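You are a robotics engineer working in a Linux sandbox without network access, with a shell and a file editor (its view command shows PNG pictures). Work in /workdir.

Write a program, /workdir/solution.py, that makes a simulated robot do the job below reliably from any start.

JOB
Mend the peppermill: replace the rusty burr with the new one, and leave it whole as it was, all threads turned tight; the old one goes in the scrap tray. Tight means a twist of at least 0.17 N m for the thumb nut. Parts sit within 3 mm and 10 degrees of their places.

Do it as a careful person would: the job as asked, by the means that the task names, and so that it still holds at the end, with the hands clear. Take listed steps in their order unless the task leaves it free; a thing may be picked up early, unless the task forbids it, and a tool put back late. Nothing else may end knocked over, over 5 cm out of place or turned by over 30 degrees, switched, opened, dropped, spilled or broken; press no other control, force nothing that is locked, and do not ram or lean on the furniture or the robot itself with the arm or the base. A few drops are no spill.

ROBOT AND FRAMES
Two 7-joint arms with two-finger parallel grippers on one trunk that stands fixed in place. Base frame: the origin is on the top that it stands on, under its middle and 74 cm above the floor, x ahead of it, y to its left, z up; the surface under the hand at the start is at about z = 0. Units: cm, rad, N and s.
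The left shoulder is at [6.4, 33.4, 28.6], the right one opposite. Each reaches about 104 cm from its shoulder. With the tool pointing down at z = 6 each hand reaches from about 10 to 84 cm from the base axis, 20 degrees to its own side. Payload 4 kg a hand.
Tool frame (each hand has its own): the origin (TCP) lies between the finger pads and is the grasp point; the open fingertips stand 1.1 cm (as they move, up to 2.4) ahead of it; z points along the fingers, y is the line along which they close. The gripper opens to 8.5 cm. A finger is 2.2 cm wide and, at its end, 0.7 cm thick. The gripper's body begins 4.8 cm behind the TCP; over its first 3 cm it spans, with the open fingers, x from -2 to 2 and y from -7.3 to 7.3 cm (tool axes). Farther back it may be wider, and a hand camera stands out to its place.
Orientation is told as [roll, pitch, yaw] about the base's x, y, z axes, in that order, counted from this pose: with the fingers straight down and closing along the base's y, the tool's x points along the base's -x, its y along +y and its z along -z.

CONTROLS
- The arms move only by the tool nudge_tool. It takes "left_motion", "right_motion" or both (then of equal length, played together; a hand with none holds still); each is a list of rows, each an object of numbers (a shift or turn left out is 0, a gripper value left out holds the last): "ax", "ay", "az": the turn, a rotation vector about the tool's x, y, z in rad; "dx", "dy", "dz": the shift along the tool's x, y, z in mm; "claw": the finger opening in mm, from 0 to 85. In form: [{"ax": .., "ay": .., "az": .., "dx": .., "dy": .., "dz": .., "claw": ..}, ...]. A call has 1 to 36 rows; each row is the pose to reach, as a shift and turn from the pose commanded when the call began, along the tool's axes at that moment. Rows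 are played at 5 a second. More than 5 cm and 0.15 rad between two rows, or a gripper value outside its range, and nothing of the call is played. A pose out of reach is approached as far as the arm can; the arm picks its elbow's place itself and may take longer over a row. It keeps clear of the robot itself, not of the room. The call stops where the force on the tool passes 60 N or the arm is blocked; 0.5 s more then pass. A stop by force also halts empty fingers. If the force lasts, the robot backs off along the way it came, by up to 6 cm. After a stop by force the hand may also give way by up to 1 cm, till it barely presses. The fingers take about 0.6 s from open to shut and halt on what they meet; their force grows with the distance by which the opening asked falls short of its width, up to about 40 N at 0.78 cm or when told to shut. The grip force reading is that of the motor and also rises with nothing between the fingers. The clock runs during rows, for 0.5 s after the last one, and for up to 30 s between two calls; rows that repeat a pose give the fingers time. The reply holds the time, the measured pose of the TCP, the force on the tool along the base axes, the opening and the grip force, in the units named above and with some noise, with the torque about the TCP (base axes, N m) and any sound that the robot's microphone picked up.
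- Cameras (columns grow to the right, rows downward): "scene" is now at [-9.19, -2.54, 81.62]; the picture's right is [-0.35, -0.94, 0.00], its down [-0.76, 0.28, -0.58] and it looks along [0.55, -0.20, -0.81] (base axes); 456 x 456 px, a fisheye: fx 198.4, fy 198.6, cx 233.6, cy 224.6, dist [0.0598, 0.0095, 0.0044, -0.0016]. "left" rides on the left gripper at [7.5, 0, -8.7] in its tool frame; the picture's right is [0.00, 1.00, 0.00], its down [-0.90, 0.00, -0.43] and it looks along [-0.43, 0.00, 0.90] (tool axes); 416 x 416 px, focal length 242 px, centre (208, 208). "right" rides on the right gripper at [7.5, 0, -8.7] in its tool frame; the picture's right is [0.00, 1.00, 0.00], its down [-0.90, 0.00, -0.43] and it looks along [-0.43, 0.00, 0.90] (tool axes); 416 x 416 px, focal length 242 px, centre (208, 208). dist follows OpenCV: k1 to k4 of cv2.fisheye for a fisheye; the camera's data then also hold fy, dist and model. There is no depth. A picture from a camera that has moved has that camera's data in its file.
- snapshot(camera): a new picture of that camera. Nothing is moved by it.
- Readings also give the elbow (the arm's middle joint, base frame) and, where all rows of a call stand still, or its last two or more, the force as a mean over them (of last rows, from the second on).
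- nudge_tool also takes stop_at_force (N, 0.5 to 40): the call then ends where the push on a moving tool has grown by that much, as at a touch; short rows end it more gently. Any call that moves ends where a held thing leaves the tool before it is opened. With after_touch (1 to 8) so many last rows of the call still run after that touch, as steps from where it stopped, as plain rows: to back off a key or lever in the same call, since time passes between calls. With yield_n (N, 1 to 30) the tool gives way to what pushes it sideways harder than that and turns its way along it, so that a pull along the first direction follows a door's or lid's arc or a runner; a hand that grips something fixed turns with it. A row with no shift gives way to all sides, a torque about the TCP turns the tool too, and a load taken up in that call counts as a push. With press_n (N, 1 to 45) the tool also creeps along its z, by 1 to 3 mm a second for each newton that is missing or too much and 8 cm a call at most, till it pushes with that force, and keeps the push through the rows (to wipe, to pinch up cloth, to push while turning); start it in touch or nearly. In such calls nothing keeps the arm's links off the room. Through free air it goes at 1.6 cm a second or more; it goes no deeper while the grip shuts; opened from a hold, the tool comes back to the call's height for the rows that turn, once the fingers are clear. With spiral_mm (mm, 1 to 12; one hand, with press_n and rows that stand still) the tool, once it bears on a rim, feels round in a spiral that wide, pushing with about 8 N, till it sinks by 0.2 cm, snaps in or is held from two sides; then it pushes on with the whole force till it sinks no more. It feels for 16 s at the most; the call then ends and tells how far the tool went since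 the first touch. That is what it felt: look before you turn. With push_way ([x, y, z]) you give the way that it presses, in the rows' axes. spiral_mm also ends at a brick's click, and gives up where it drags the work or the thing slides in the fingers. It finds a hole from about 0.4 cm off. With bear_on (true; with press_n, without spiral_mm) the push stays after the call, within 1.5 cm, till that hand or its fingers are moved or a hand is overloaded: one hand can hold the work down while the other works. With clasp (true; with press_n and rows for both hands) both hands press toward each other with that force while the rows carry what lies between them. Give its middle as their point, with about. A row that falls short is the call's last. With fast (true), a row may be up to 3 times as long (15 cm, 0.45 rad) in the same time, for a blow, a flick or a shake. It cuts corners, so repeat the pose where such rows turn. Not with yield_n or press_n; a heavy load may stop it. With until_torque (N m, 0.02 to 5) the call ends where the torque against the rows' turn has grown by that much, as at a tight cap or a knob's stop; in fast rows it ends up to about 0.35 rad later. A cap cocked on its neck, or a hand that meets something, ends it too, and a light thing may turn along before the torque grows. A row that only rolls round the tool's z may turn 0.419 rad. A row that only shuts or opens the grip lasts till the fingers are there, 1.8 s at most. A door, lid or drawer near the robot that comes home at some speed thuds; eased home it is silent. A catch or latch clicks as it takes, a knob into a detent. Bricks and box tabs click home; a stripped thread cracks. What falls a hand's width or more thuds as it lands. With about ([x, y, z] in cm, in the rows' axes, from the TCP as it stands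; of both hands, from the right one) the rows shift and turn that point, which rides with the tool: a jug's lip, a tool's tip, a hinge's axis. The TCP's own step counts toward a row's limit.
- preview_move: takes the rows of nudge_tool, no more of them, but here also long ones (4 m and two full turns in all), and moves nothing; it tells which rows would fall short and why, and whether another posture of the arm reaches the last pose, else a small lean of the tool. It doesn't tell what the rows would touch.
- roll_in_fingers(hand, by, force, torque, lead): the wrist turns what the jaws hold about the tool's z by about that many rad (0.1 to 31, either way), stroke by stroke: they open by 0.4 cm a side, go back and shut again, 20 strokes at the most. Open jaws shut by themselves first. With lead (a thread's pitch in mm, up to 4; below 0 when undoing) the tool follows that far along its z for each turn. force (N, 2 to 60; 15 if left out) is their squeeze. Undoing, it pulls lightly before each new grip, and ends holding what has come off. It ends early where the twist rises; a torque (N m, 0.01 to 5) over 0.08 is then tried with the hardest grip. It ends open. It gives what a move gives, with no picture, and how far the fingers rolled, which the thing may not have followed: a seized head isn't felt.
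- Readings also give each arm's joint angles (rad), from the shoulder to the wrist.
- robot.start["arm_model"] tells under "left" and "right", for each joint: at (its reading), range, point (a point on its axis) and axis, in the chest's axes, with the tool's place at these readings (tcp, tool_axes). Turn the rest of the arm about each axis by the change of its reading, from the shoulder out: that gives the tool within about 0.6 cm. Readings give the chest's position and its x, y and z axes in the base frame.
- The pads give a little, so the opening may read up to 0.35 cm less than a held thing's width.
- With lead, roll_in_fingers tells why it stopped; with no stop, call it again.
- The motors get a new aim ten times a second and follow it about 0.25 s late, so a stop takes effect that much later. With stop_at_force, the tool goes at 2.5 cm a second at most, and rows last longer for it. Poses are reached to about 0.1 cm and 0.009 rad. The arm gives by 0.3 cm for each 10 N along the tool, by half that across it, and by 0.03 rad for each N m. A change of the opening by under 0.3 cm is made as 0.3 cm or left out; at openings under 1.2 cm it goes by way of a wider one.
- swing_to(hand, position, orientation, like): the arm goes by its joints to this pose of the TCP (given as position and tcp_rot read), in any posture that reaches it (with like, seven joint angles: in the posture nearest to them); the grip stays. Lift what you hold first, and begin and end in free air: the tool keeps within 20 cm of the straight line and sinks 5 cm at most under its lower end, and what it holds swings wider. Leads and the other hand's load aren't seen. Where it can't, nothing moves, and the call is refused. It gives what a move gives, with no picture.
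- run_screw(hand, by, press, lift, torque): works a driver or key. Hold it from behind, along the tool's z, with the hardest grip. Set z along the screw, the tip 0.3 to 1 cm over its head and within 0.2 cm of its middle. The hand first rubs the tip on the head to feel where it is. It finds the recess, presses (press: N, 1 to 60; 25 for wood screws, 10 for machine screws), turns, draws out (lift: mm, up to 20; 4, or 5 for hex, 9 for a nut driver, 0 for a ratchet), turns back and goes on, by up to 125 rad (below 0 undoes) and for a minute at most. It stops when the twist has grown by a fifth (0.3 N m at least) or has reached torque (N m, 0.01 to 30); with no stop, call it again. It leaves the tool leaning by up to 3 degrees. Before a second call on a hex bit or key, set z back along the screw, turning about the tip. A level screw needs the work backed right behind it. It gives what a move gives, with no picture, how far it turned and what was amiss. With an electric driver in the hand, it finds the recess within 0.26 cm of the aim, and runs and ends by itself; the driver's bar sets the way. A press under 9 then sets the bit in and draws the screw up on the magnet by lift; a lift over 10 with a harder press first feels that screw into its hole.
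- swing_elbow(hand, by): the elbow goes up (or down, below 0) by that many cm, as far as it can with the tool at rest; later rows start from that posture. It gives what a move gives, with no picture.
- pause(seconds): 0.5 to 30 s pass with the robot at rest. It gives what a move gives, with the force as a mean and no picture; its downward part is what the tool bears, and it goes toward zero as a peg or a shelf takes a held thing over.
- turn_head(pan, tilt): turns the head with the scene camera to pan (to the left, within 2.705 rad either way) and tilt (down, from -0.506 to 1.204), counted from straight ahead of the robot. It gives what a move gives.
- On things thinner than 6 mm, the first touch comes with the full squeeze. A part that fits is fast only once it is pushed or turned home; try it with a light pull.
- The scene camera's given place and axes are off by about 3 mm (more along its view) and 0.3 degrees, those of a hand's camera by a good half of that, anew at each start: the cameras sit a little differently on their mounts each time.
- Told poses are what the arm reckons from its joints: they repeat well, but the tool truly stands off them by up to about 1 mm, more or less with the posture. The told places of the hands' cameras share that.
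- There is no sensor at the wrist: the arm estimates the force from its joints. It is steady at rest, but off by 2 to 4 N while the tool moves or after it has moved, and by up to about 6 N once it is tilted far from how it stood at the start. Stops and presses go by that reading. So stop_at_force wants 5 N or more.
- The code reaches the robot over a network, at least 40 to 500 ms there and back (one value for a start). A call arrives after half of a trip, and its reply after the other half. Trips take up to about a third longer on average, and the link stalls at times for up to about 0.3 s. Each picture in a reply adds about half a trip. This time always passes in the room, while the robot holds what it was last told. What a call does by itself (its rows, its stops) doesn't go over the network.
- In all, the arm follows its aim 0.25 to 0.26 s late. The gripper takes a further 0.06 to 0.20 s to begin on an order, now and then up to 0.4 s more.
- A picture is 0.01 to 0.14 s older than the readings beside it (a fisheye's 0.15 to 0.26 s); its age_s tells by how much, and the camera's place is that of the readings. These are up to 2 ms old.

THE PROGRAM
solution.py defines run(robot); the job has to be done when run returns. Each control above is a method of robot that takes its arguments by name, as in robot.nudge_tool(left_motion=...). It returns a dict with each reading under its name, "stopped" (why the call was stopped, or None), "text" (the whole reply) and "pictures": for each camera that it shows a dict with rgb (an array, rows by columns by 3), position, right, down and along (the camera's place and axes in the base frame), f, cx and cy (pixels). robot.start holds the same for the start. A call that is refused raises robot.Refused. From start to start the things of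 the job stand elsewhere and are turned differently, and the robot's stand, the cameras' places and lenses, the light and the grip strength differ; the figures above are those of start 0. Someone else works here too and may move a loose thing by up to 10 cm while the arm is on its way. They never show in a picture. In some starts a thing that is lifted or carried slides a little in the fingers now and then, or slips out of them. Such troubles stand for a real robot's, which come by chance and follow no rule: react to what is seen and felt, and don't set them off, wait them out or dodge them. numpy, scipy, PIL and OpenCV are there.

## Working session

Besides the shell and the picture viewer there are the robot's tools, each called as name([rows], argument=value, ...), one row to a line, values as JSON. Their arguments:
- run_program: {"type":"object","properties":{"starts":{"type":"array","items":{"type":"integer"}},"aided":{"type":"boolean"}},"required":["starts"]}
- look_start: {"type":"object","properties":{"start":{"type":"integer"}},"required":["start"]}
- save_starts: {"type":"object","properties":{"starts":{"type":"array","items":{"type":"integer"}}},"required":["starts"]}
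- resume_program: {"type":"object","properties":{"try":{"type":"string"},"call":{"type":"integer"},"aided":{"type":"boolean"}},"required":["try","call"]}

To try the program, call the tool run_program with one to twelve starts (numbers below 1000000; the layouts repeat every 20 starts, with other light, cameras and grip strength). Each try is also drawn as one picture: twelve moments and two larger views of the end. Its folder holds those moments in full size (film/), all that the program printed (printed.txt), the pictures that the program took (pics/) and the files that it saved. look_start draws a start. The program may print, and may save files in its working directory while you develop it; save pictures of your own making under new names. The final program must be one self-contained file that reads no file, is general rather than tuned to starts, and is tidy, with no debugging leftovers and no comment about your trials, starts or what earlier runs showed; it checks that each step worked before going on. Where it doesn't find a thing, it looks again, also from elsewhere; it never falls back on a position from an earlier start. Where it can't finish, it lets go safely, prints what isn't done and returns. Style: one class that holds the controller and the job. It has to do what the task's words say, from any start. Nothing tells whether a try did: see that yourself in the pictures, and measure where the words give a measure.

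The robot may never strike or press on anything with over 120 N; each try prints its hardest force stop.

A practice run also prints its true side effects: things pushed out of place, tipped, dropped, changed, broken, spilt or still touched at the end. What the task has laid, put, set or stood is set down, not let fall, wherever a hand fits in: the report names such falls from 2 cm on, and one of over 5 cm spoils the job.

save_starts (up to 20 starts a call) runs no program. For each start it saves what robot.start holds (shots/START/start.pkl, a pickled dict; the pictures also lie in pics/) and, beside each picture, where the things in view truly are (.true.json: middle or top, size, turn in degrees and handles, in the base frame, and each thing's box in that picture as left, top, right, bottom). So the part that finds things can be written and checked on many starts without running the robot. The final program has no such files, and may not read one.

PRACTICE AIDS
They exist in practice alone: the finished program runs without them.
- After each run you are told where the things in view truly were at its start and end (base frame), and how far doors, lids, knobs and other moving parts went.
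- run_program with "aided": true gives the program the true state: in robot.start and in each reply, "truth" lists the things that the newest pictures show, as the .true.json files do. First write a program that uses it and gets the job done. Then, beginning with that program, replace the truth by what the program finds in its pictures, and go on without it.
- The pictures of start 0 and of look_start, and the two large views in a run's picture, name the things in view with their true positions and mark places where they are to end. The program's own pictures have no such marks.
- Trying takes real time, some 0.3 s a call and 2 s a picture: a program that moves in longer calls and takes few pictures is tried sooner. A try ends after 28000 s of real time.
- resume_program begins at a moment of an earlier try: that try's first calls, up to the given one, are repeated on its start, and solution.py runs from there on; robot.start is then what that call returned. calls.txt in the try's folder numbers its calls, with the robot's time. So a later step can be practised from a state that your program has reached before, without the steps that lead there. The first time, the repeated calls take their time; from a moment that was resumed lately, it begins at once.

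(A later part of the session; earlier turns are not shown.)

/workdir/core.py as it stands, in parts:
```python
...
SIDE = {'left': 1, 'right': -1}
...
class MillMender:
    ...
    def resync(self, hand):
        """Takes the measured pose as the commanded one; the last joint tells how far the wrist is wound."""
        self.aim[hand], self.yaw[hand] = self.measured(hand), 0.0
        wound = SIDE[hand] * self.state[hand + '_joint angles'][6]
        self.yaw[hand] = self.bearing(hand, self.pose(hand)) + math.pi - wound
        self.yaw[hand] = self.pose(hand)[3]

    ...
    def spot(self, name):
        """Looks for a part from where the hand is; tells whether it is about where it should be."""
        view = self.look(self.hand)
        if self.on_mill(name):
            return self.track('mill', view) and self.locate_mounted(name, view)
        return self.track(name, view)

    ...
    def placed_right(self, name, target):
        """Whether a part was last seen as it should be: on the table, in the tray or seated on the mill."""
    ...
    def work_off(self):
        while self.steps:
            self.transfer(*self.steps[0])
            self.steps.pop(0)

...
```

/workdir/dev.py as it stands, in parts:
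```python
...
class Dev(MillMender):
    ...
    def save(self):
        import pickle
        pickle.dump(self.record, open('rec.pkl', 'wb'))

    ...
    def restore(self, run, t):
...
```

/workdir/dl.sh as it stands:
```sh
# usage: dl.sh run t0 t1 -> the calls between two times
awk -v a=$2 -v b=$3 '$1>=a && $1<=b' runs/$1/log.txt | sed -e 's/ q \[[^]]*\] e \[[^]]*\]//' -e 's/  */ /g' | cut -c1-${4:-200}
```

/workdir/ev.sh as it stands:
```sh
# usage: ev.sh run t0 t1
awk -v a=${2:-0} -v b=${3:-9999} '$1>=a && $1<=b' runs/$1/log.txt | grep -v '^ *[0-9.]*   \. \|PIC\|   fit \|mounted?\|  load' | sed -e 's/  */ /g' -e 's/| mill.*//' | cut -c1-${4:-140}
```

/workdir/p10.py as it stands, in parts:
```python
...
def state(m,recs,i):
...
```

```bash
cd /workdir && cat > ex6.py <<'E'


def run(robot):
    np.set_printoptions(suppress=True, linewidth=200)
    m = Dev(robot)
    m.restore(SOURCE, m.state['t'])
    for h in SIDE:
        m.resync(h)
    m.spot('crank')
    print('crank right:', m.placed_right('crank', 'mill'))
    m.things['crank'][3] += 0.1 * m.placed_right('crank', 'mill')
    m.steps = [('nut', 'table'), ('crank', 'mill'), ('nut', 'mill')]
    try:
        m.work_off()
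        print(m.spot('crank'), m.placed_right('crank', 'mill'))
    except Exception:
        print(traceback.format_exc()[-400:])
    m.save()
E
(cat core.py dev.py ex6.py; echo "SOURCE = '041_start513'") > solution.py
```

```text
(no output)
```

resume_program(try="041_start513", call=316, aided=true)

```text
start 513: the program ran to its end; ended at 1048 s after 145 calls; force stops 0; side effects: none; picture: runs/048_start513/film.png
truly, at the start (base frame, cm): new burr middle [40.7, 38.0, 1.4], turned 81.0 degrees; mill barrel middle [55.0, 36.0, 12.0], turned 180.0 degrees; domed cover middle [55.0, 36.0, 16.9], turned 180.0 degrees; mill crank middle [51.3, 36.0, 20.4], turned 180.0 degrees; thumb nut middle [55.0, 36.0, 20.8], turned -180.0 degrees; mill scrap top [33.6, 52.3, 0.4], turned 108.0 degrees; leaflet middle [29.0, 10.9, 13.3], turned 0.0 degrees; white pizza box right lid wing middle [44.2, -10.4, 0.2], turned to 0.0 degrees (shut 90.0, open 0.0); white pizza box right back ear middle [56.1, -9.5, 0.2], turned to 0.0 degrees (shut 90.0, open 0.0); pepper mill base middle [55.0, 36.0, 10.3], turned 180.0 degrees; meat pide middle [19.5, -7.5, 2.1], turned 2.0 degrees; white pizza box right side middle [68.2, -9.4, 0.2], turned to 0.0 degrees (shut 90.0, open 0.0); white pizza box lid middle [44.5, -21.0, 0.2], turned to 0.0 degrees (shut 90.0, open 0.0)
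truly, at the end (base frame, cm): mill barrel middle [55.2, 36.1, 12.0], turned -177.0 degrees; domed cover middle [55.1, 36.1, 16.9], turned 179.0 degrees; mill crank middle [51.4, 36.2, 20.3], turned 179.0 degrees; thumb nut middle [55.1, 36.1, 20.8], turned -127.0 degrees; rusty burr middle [33.6, 52.2, 1.8], turned 135.0 degrees; mill scrap top [33.7, 52.3, 0.4], turned 108.0 degrees; pepper mill base middle [55.1, 36.1, 10.3], turned -180.0 degrees; scrap tray middle [33.7, 52.3, 1.1], turned 108.0 degrees; leaflet middle [29.0, 10.9, 13.3], turned 0.0 degrees; leaflet middle [85.8, 11.4, 13.3], turned 163.0 degrees
truly, parts that move: white pizza box right lid wing turns from 90 (shut) to 0 (open) degrees: 0 at the start, 0 to 0 on the way, 0 at the end; white pizza box right back ear turns from 90 (shut) to 0 (open) degrees: 0 at the start, 0 to 0 on the way, 0 at the end; white pizza box right side turns from 90 (shut) to 0 (open) degrees: 0 at the start, 0 to 0 on the way, 0 at the end; white pizza box lid turns from 90 (shut) to 0 (open) degrees: 0 at the start, 0 to 0 on the way, 0 at the end; white pizza box back wall turns from 90 (shut) to 0 (open) degrees: -0 at the start, -0 to -0 on the way, -0 at the end; white pizza box lid flap turns from 90 (shut) to 0 (open) degrees: 0 at the start, 0 to 0 on the way, 0 at the end; white pizza box left lid wing turns from 90 (shut) to 0 (open) degrees: 0 at the start, 0 to 0 on the way, 0 at the end; white pizza box left back ear turns from 90 (shut) to 0 (open) degrees: 0 at the start, 0 to 0 on the way, 0 at the end
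crank right: True
True True
```

```bash
cd /workdir && sh dl.sh 048_start513 660 740 130 | grep -v "PIC\|fit\|preview"; sh ev.sh 048_start513 740 2000 130 | grep -v preview; sh dl.sh 048_start513 1000 1200 130 | grep -v "PIC\|fit\|preview" | tail -28
```

```text
 660.2 SHIFTED thumb nut [55.1, 36.1, 24.3] -> [55.0, 36.1, 20.8] -126.0 -155.0 tilt 0
 661.2 mounted? crank [18.5 0.42 90.46 59.81]
 661.2 SPOT crank True [55.11 36.03 18.5 3.12] err [-0.01 0.05 0. 0.89] tilt 0 | mill [55.11 36.03 0. 3.13] err [ 0.11 -0.07 0. -0
 661.2 TRANSFER nut table
 666.2 . nudge l [55.04, 36.07, 28.44] [0.0, -0.002, 1.951] F [1.1, 0.6, 2.0] w 8.53 
 666.2 mounted? nut [19.7 0.5 79.99 61.33]
 666.2 SPOT nut True [55.09 36.03 19.7 3.05] err [ 0.09 -0.07 0. -0. ] tilt 0 | mill [55.09 36.03 0. 3.05] err [ 0.09 -0.07 0. -5.
 668.4 . nudge l [55.01, 36.02, 25.03] [0.002, 0.0, 1.949] F [1.0, 2.2, 2.5] w 4.21 
 670.4 . nudge l {'stop_at_force': 9} [55.06, 36.02, 22.49] [0.0, 0.0, 1.948] F [0.5, 2.2, 2.2] w 4.21 
 671.6 . nudge l [55.03, 36.0, 22.51] [0.0, 0.0, 1.948] F [0.4, 1.9, 2.2] w 3.59 
 674.5 . nudge l [55.1, 35.95, 22.52] [0.001, 0.003, -2.293] F [-1.4, 0.7, 1.4] w 3.59 
 675.9 . nudge l [55.03, 36.04, 22.51] [0.002, -0.002, -2.292] F [-2.6, 1.7, 1.3] w 2.44 
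 677.1 . nudge l [55.06, 36.01, 22.51] [0.002, -0.002, -2.292] F [-1.2, 1.3, 1.2] w 3.59 
 679.3 . nudge l [55.06, 36.04, 22.55] [-0.005, -0.002, 2.416] F [0.2, 2.0, 0.0] w 3.59 
 680.7 . nudge l [55.05, 36.03, 22.5] [-0.007, -0.002, 2.419] F [-0.5, 1.9, -0.2] w 2.44 
 681.9 . nudge l [55.05, 36.02, 22.45] [-0.002, 0.002, 2.417] F [-0.1, 1.9, 0.6] w 3.59 
 684.2 . nudge l [54.97, 35.99, 22.53] [-0.003, -0.003, 0.805] F [-0.7, 1.7, 0.9] w 3.59 
 685.7 . nudge l [54.98, 36.01, 22.54] [-0.002, -0.003, 0.807] F [-0.9, 2.1, 1.3] w 2.44 
 693.9 . nudge l {'press_n': 4} [54.99, 36.08, 22.59] [0.002, 0.0, -0.677] F [0.2, 0.9, 5.1] w 2.44 
 695.5 . nudge l [54.98, 36.08, 22.58] [0.002, 0.0, -0.674] F [0.3, 0.8, 0.8] w 3.56 
 700.8 . nudge l [54.98, 36.08, 22.49] [-0.009, -0.003, 0.803] F [1.0, 2.3, 0.9] w 3.56 
 702.2 . nudge l [54.99, 36.01, 22.56] [-0.007, -0.004, 0.804] F [0.5, 2.8, 3.0] w 2.39 
 710.4 . nudge l {'press_n': 4} [55.01, 36.09, 22.61] [0.006, 0.0, -0.675] F [-0.9, 1.0, 6.0] w 2.44 
 712.1 . nudge l [54.99, 36.08, 22.59] [0.005, 0.0, -0.672] F [-1.3, 0.9, 1.5] w 3.59 
 717.6 . nudge l [55.02, 36.02, 22.66] [-0.005, -0.001, 0.801] F [-0.7, 2.5, 1.2] w 3.59 
 719.0 . nudge l [54.99, 36.02, 22.69] [-0.004, -0.002, 0.803] F [-1.6, 3.0, 2.3] w 2.44 
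 727.2 . nudge l {'press_n': 4} [55.0, 36.08, 22.76] [0.004, 0.0, -0.675] F [1.9, 1.2, 4.7] w 2.39 
 728.5 . nudge l [54.99, 36.07, 22.62] [0.002, 0.0, -0.675] F [1.2, 1.2, 2.2] w 3.59 
 733.8 . nudge l [55.0, 36.04, 22.77] [-0.005, 0.0, 0.799] F [0.8, 1.8, 0.7] w 3.59 
 735.2 . nudge l [54.99, 36.01, 22.74] [-0.003, -0.001, 0.803] F [0.9, 2.0, 1.1] w 2.44 
 750.0 drift [-0.08 -0.08 0.13]
 819.2 OVER table True [in hand [-0.02, 0.04, 0.01] tilt 0] 
 827.5 SPOT nut True [60.54 49.26 0. 2.95] err [ 0.04 -0.04 0. -0. ] tilt 0 
 827.5 TRANSFER crank mill
 834.5 SPOT crank True [55.12 36.04 18.5 3.14] err [ 0.04 -0.06 0. 0.13] tilt 5 
 844.7 OVER mill True [in hand [0.02, -0.06, -0.73] tilt 5] [55.13 36.06 0. 3.14] err [ 0.03 -0.04 0. -0.35] tilt 0
 848.4 MOUNT crank 1.29
 853.9 MOUNT crank -0.64
 858.0 SPOT crank True [55.08 36.04 18.5 3.14] err [ 0. -0.06 0. 0.04] tilt 5 
 858.0 TRANSFER nut mill
 863.1 SPOT nut True [60.56 49.27 0. 2.95] err [ 0.06 -0.03 0. -0. ] tilt 0 
 874.6 OVER mill True [in hand [-0.01, -0.07, -0.05] tilt 1] [55.12 36.03 0. 3.13] err [ 0.02 -0.07 0. -0.9 ] tilt 0
 878.3 MOUNT nut -0.06
 945.4 drift [ 0.02 -0.01 0.15]
1011.0 drift [-0.02 -0.01 0.15]
1046.5 SPOT nut True [55.18 36. 19.7 3.13] err [ 0.08 -0.1 0. -0. ] tilt 0 
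1046.5 SPOT crank True [55.13 36.02 18.5 3.13] err [ 0.01 -0.11 0. 0.16] tilt 0 
1005.6 . nudge l {'press_n': 4} [55.06, 36.05, 22.63] [0.0, -0.002, 0.803] F [-0.8, 0.4, 2.3] w 2.44 [in hand [-0.02, -0.05, 0.13]
1006.9 . nudge l [55.05, 36.05, 22.62] [0.0, -0.002, 0.805] F [-1.1, 0.1, 1.8] w 3.59 [in hand [-0.03, -0.05, 0.12] tilt 0]
1011.0 . nudge l [55.04, 36.04, 22.65] [0.0, 0.002, -1.874] F [1.8, 1.4, -0.6] w 3.59 [in hand [0.11, -0.01, 0.15] tilt 0]
1011.0 drift [-0.02 -0.01 0.15]
1012.3 . nudge l [55.12, 36.08, 22.48] [-0.004, -0.001, -1.878] F [0.6, 1.8, -0.5] w 3.59 [in hand [0.05, -0.07, -0.02] tilt 0]
1030.8 . roll_ l {'by': 10.0, 'force': 20.0, 'lead': 1.0, 'torque': 0.33} [55.08, 36.09, 22.42] [0.002, -0.002, 2.18] F [0.6, 3.2,
1042.3 . roll_ l {'by': 1.0, 'force': 20.0, 'lead': 1.0, 'torque': 0.33} [55.08, 36.11, 22.43] [0.002, -0.002, 2.099] F [-0.6, 0.4
1043.5 . nudge l [55.07, 36.11, 22.43] [0.002, -0.002, 2.099] F [-0.6, 0.4, 2.3] w 4.16 
1045.0 . nudge l [54.99, 36.11, 25.99] [0.0, -0.002, 2.099] F [-1.5, 0.6, 0.2] w 4.16 
1046.5 . nudge l [55.05, 36.1, 28.95] [0.0, -0.002, 2.098] F [-0.3, -0.5, 0.0] w 8.53 
1046.5 mounted? nut [19.7 0.44 84.75 66.69]
1046.5 SPOT nut True [55.18 36. 19.7 3.13] err [ 0.08 -0.1 0. -0. ] tilt 0 | mill [55.18 36. 0. 3.13] err [ 0.08 -0.1 0. -0.81] ti
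1046.5 mounted? crank [18.5 0.4 87.8 63. ]
1046.5 SPOT crank True [55.13 36.02 18.5 3.13] err [ 0.01 -0.11 0. 0.16] tilt 0 | mill [55.13 36.02 0. 3.15] err [ 0.03 -0.08 0. 0
```

```bash
cd /workdir && grep roll_in runs/048_start513/calls.txt; cat > solution.py <<'E'
import numpy as np
def run(robot):
    H = 'left'
    def truth():
        s = robot.snapshot(camera=H)
        T = s.get('truth') or []
        T = T if isinstance(T, list) else T.get('things', [])
        d = {t['name']: t for t in T}
        return [d[n]['yaw'] if n in d else None for n in ('thumb nut', 'mill crank', 'pepper mill base')]
    def go(rows, **o):
        return robot.nudge_tool(**{H + '_motion': rows}, **o)
    r = go([{'claw': 36}])
    r = go([{'dz': 10 * (r[H + '_position'][2] - 22.5)}] * 2)
    y0 = truth()
    print(y0, r[H + '_position'])
    for claw in (23.0, 23.0, 20.5, 18.5, 0, 0):
        go([{'claw': claw}])
        out = []
        for k in range(3):
            r = go([{'az': -0.06}, {'az': -0.12}, {'az': -0.12}])
            out.append(truth()[0])
        print('claw', claw, 'w', r[H + '_gripper_width'], 'g', r[H + '_grip_force'], out, truth())
        go([{'claw': 36}])
        go([{'az': 0.36}])
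E
```

```text
310 645.0 s roll_in_fingers
311 656.1 s roll_in_fingers
455 1030.8 s roll_in_fingers
456 1042.3 s roll_in_fingers
```

resume_program(try="048_start513", call=456, aided=true)

```text
start 513: the program ran to its end; ended at 1107 s after 63 calls; force stops 0; side effects: none; picture: runs/049_start513/film.png
truly, at the start (base frame, cm): new burr middle [40.7, 38.0, 1.4], turned 81.0 degrees; mill barrel middle [55.0, 36.0, 12.0], turned 180.0 degrees; domed cover middle [55.0, 36.0, 16.9], turned 180.0 degrees; mill crank middle [51.3, 36.0, 20.4], turned 180.0 degrees; thumb nut middle [55.0, 36.0, 20.8], turned -180.0 degrees; mill scrap top [33.6, 52.3, 0.4], turned 108.0 degrees; leaflet middle [29.0, 10.9, 13.3], turned 0.0 degrees; white pizza box right lid wing middle [44.2, -10.4, 0.2], turned to 0.0 degrees (shut 90.0, open 0.0); white pizza box right back ear middle [56.1, -9.5, 0.2], turned to 0.0 degrees (shut 90.0, open 0.0); pepper mill base middle [55.0, 36.0, 10.3], turned 180.0 degrees; meat pide middle [19.5, -7.5, 2.1], turned 2.0 degrees; white pizza box right side middle [68.2, -9.4, 0.2], turned to 0.0 degrees (shut 90.0, open 0.0); white pizza box lid middle [44.5, -21.0, 0.2], turned to 0.0 degrees (shut 90.0, open 0.0)
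truly, at the end (base frame, cm): mill barrel middle [55.2, 36.1, 12.0], turned -177.0 degrees; domed cover middle [55.1, 36.1, 16.9], turned 179.0 degrees; mill crank middle [51.4, 36.1, 20.3], turned 179.0 degrees; thumb nut middle [55.1, 36.1, 20.8], turned -89.0 degrees; rusty burr middle [33.6, 52.2, 1.8], turned 135.0 degrees; mill scrap top [33.7, 52.3, 0.4], turned 108.0 degrees; pepper mill base middle [55.1, 36.1, 10.3], turned -180.0 degrees; scrap tray middle [33.7, 52.3, 1.1], turned 108.0 degrees; leaflet middle [29.0, 10.9, 13.3], turned 0.0 degrees; leaflet middle [85.8, 11.4, 13.3], turned 163.0 degrees
truly, parts that move: white pizza box right lid wing turns from 90 (shut) to 0 (open) degrees: 0 at the start, 0 to 0 on the way, 0 at the end; white pizza box right back ear turns from 90 (shut) to 0 (open) degrees: 0 at the start, 0 to 0 on the way, 0 at the end; white pizza box right side turns from 90 (shut) to 0 (open) degrees: 0 at the start, 0 to 0 on the way, 0 at the end; white pizza box lid turns from 90 (shut) to 0 (open) degrees: 0 at the start, 0 to 0 on the way, 0 at the end
[-127.0, 179.0, -180.0] [55.06, 36.1, 22.52]
claw 23.0 w 2.47 g 21.7 [-127.0, -127.0, -127.0] [-126.0, 179.0, -180.0]
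claw 23.0 w 2.47 g 21.0 [-126.0, -126.0, -126.0] [-126.0, 179.0, -180.0]
claw 20.5 w 2.47 g 20.6 [-126.0, -125.0, -125.0] [-125.0, 179.0, -180.0]
claw 18.5 w 2.47 g 20.4 [-125.0, -124.0, -124.0] [-124.0, 179.0, -180.0]
claw 0 w 2.44 g 35.2 [-123.0, -117.0, -110.0] [-110.0, 179.0, -180.0]
claw 0 w 2.47 g 34.7 [-103.0, -96.0, -89.0] [-89.0, 179.0, -180.0]
```

```bash
cd /workdir && python3 final.py && cp solution.py final_v2.py; for r in runs/0[0-4]*_start*; do [ -f $r/log.txt ] || continue; grep -q DROPPED $r/log.txt && continue; grep -n "LOST" $r/log.txt | while IFS=: read n rest; do echo "$r $rest | $(sed -n "$((n-1))p" $r/log.txt | sed 's/  */ /g' | cut -c1-60) | $(tail -n +$n $r/log.txt | grep -m1 'SEARCHED' | sed 's/  */ /g' | cut -c1-110)"; done; done | sed 's/runs.//' | cut -c1-230; ls -d runs/*_start* | wc -l
```

```text
1371 lines
016_start7  333.6 LOST cover |  333.6 . nudge l [20.8, -14.3, 6.07] [0.0, 0.002, 0.789] F [ | 
019_start25  194.3 LOST barrel |  194.3 . nudge r [54.94, -15.99, 24.37] [0.0, 0.001, -1.567] | 
019_start29  379.5 LOST nut |  379.5 . nudge l [50.76, 50.47, 6.53] [-0.002, 0.001, -1.92] | 
023_start212  195.9 LOST cover |  195.9 . nudge l [54.84, 35.7, 25.57] [0.002, -0.004, -2.744 |  202.7 SEARCHED cover [54.81 35.76 15.4 3.15] err [-0.09 -0.14 0. -0. ] tilt 0
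023_start212  213.6 LOST cover |  213.6 . nudge l [54.84, 35.72, 25.53] [-0.005, 0.004, -0.77 |  217.7 SEARCHED cover [54.81 35.71 15.4 3.15] err [-0.09 -0.19 0. 0. ] tilt 0
023_start212  228.7 LOST cover |  228.7 . nudge l [54.86, 35.7, 25.57] [-0.003, 0.002, -0.775 |  233.0 SEARCHED cover [54.81 35.71 15.4 3.15] err [-0.09 -0.19 0. 0. ] tilt 0
023_start212  243.2 LOST cover |  243.2 . nudge l [54.86, 35.72, 25.55] [-0.002, 0.002, -0.78 |  248.1 SEARCHED cover [54.81 35.72 15.4 3.15] err [-0.09 -0.08 0. 0. ] tilt 0
023_start212  260.0 LOST cover |  260.0 . nudge l [54.88, 35.69, 25.44] [-0.002, 0.002, -0.77 |  264.1 SEARCHED cover [54.85 35.74 15.4 3.15] err [-0.05 -0.16 0. 0. ] tilt 0
023_start212  274.8 LOST cover |  274.8 . nudge l [54.83, 35.7, 25.53] [-0.004, 0.002, -0.775 |  278.8 SEARCHED cover [54.8 35.74 15.4 3.15] err [-0. -0.16 0. -0. ] tilt 0
023_start212  289.6 LOST cover |  289.6 . nudge l [54.79, 35.76, 25.44] [-0.002, 0.001, -0.78 |  293.5 SEARCHED cover [54.78 35.72 15.4 3.15] err [-0.12 -0.08 0. 0. ] tilt 0
023_start212  304.3 LOST cover |  304.3 . nudge l [54.9, 35.68, 25.51] [-0.002, 0.002, -0.773 |  308.2 SEARCHED cover [54.79 35.72 15.4 3.14] err [-0.11 -0.18 0. -0. ] tilt 0
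023_start218  199.4 LOST cover |  199.4 . nudge r [13.57, 5.1, 25.53] [0.002, 0.0, -0.768] F  |  205.5 SEARCHED cover [13.57 5.09 15.4 4.73] err [-0.33 -0.01 0. 0. ] tilt 0
024_start216  310.9 LOST barrel |  310.9 . nudge r [41.35, -34.69, 8.39] [0.002, -0.002, 2.366 |  324.1 SEARCHED barrel [ 32.73 -32.79 0. 0.8 ] err [0.03 0.21 0. 0. ] tilt 0
027_start216  216.0 LOST barrel |  216.0 . nudge r [50.02, -20.94, 20.19] [0.002, 0.003, 2.761 |  222.8 SEARCHED barrel [ 50.09 -20.75 8. 0.01] err [-0.01 0.15 0. -0. ] tilt 0
027_start310  323.9 LOST cover |  323.9 . nudge l [69.96, 33.35, 2.51] [0.002, -0.002, -2.363 |  336.2 SEARCHED cover [66.23 27.22 0. 2.35] err [ 0.03 -0.08 0. -0. ] tilt 0
028_start408  224.7 LOST barrel |  224.7 . nudge r [55.17, -16.16, 28.23] [-0.002, 0.005, -2.7 |  232.2 SEARCHED barrel [ 55.13 -16.15 8. -0. ] err [ 0.03 -0.15 0. 0. ] tilt 0
028_start408  249.1 LOST barrel |  249.1 . nudge r {'stop_at_force': 6.0} [32.82, -11.99, 10.8 |  258.2 SEARCHED barrel [ 34.72 -10.71 0. 0.01] err [ 0.12 -0.21 0. 0. ] tilt 0
028_start408  422.7 LOST nut |  422.7 . nudge r [41.34, -15.72, 6.52] [-0.003, 0.003, 1.983 |  453.9 SEARCHED nut [ 41.75 -15.88 0. -0.37] err [ 0.05 -0.18 0. -0. ] tilt 0
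028_start417  159.6 LOST nut |  159.6 . nudge r {'stop_at_force': 6.0} [14.78, 18.97, 5.24] |  173.8 SEARCHED nut [13.44 23.99 0. 4.09] err [-0.06 0.29 0.7 0. ] tilt 124
028_start417  318.5 LOST new burr |  318.5 . nudge r [4.87, 15.32, 20.18] [0.003, -0.546, -0.007 | 
035_start304  317.8 LOST new burr |  317.8 . nudge r [58.82, -32.88, 2.7] [-0.001, -0.548, 1.572 |  329.4 SEARCHED new burr [ 52.24 -39.49 0. -0. ] err [-0.16 0.01 0. 0. ] tilt 0
040_start1008  183.0 LOST nut |  183.0 . nudge r [55.03, -16.06, 25.94] [-0.002, -0.002, -0. |  188.0 SEARCHED nut [ 55.09 -15.88 20.34 0. ] err [ 0.09 0.12 0.04 -0. ] tilt 0
040_start1008  448.0 LOST nut |  448.0 . nudge r [47.65, -27.38, 25.33] [-0.002, 0.009, 3.11 |  472.6 SEARCHED nut [ 46.67 -27.41 0. -0.05] err [ 0.17 0.09 0. -0. ] tilt 0
041_start504  203.8 LOST nut |  203.8 . nudge r {'stop_at_force': 6.0} [45.33, -38.98, 4.55 |  229.5 SEARCHED nut [ 45.35 -39.04 0. -0.03] err [-0.35 -0.04 0. 0. ] tilt 0
041_start511  407.9 LOST barrel |  407.9 . nudge l [65.26, 49.38, 8.37] [0.002, -0.004, -1.19] |  421.3 SEARCHED barrel [63.78 55.26 0. 0. ] err [ 0.08 -0.24 0. -0. ] tilt 0
130
```

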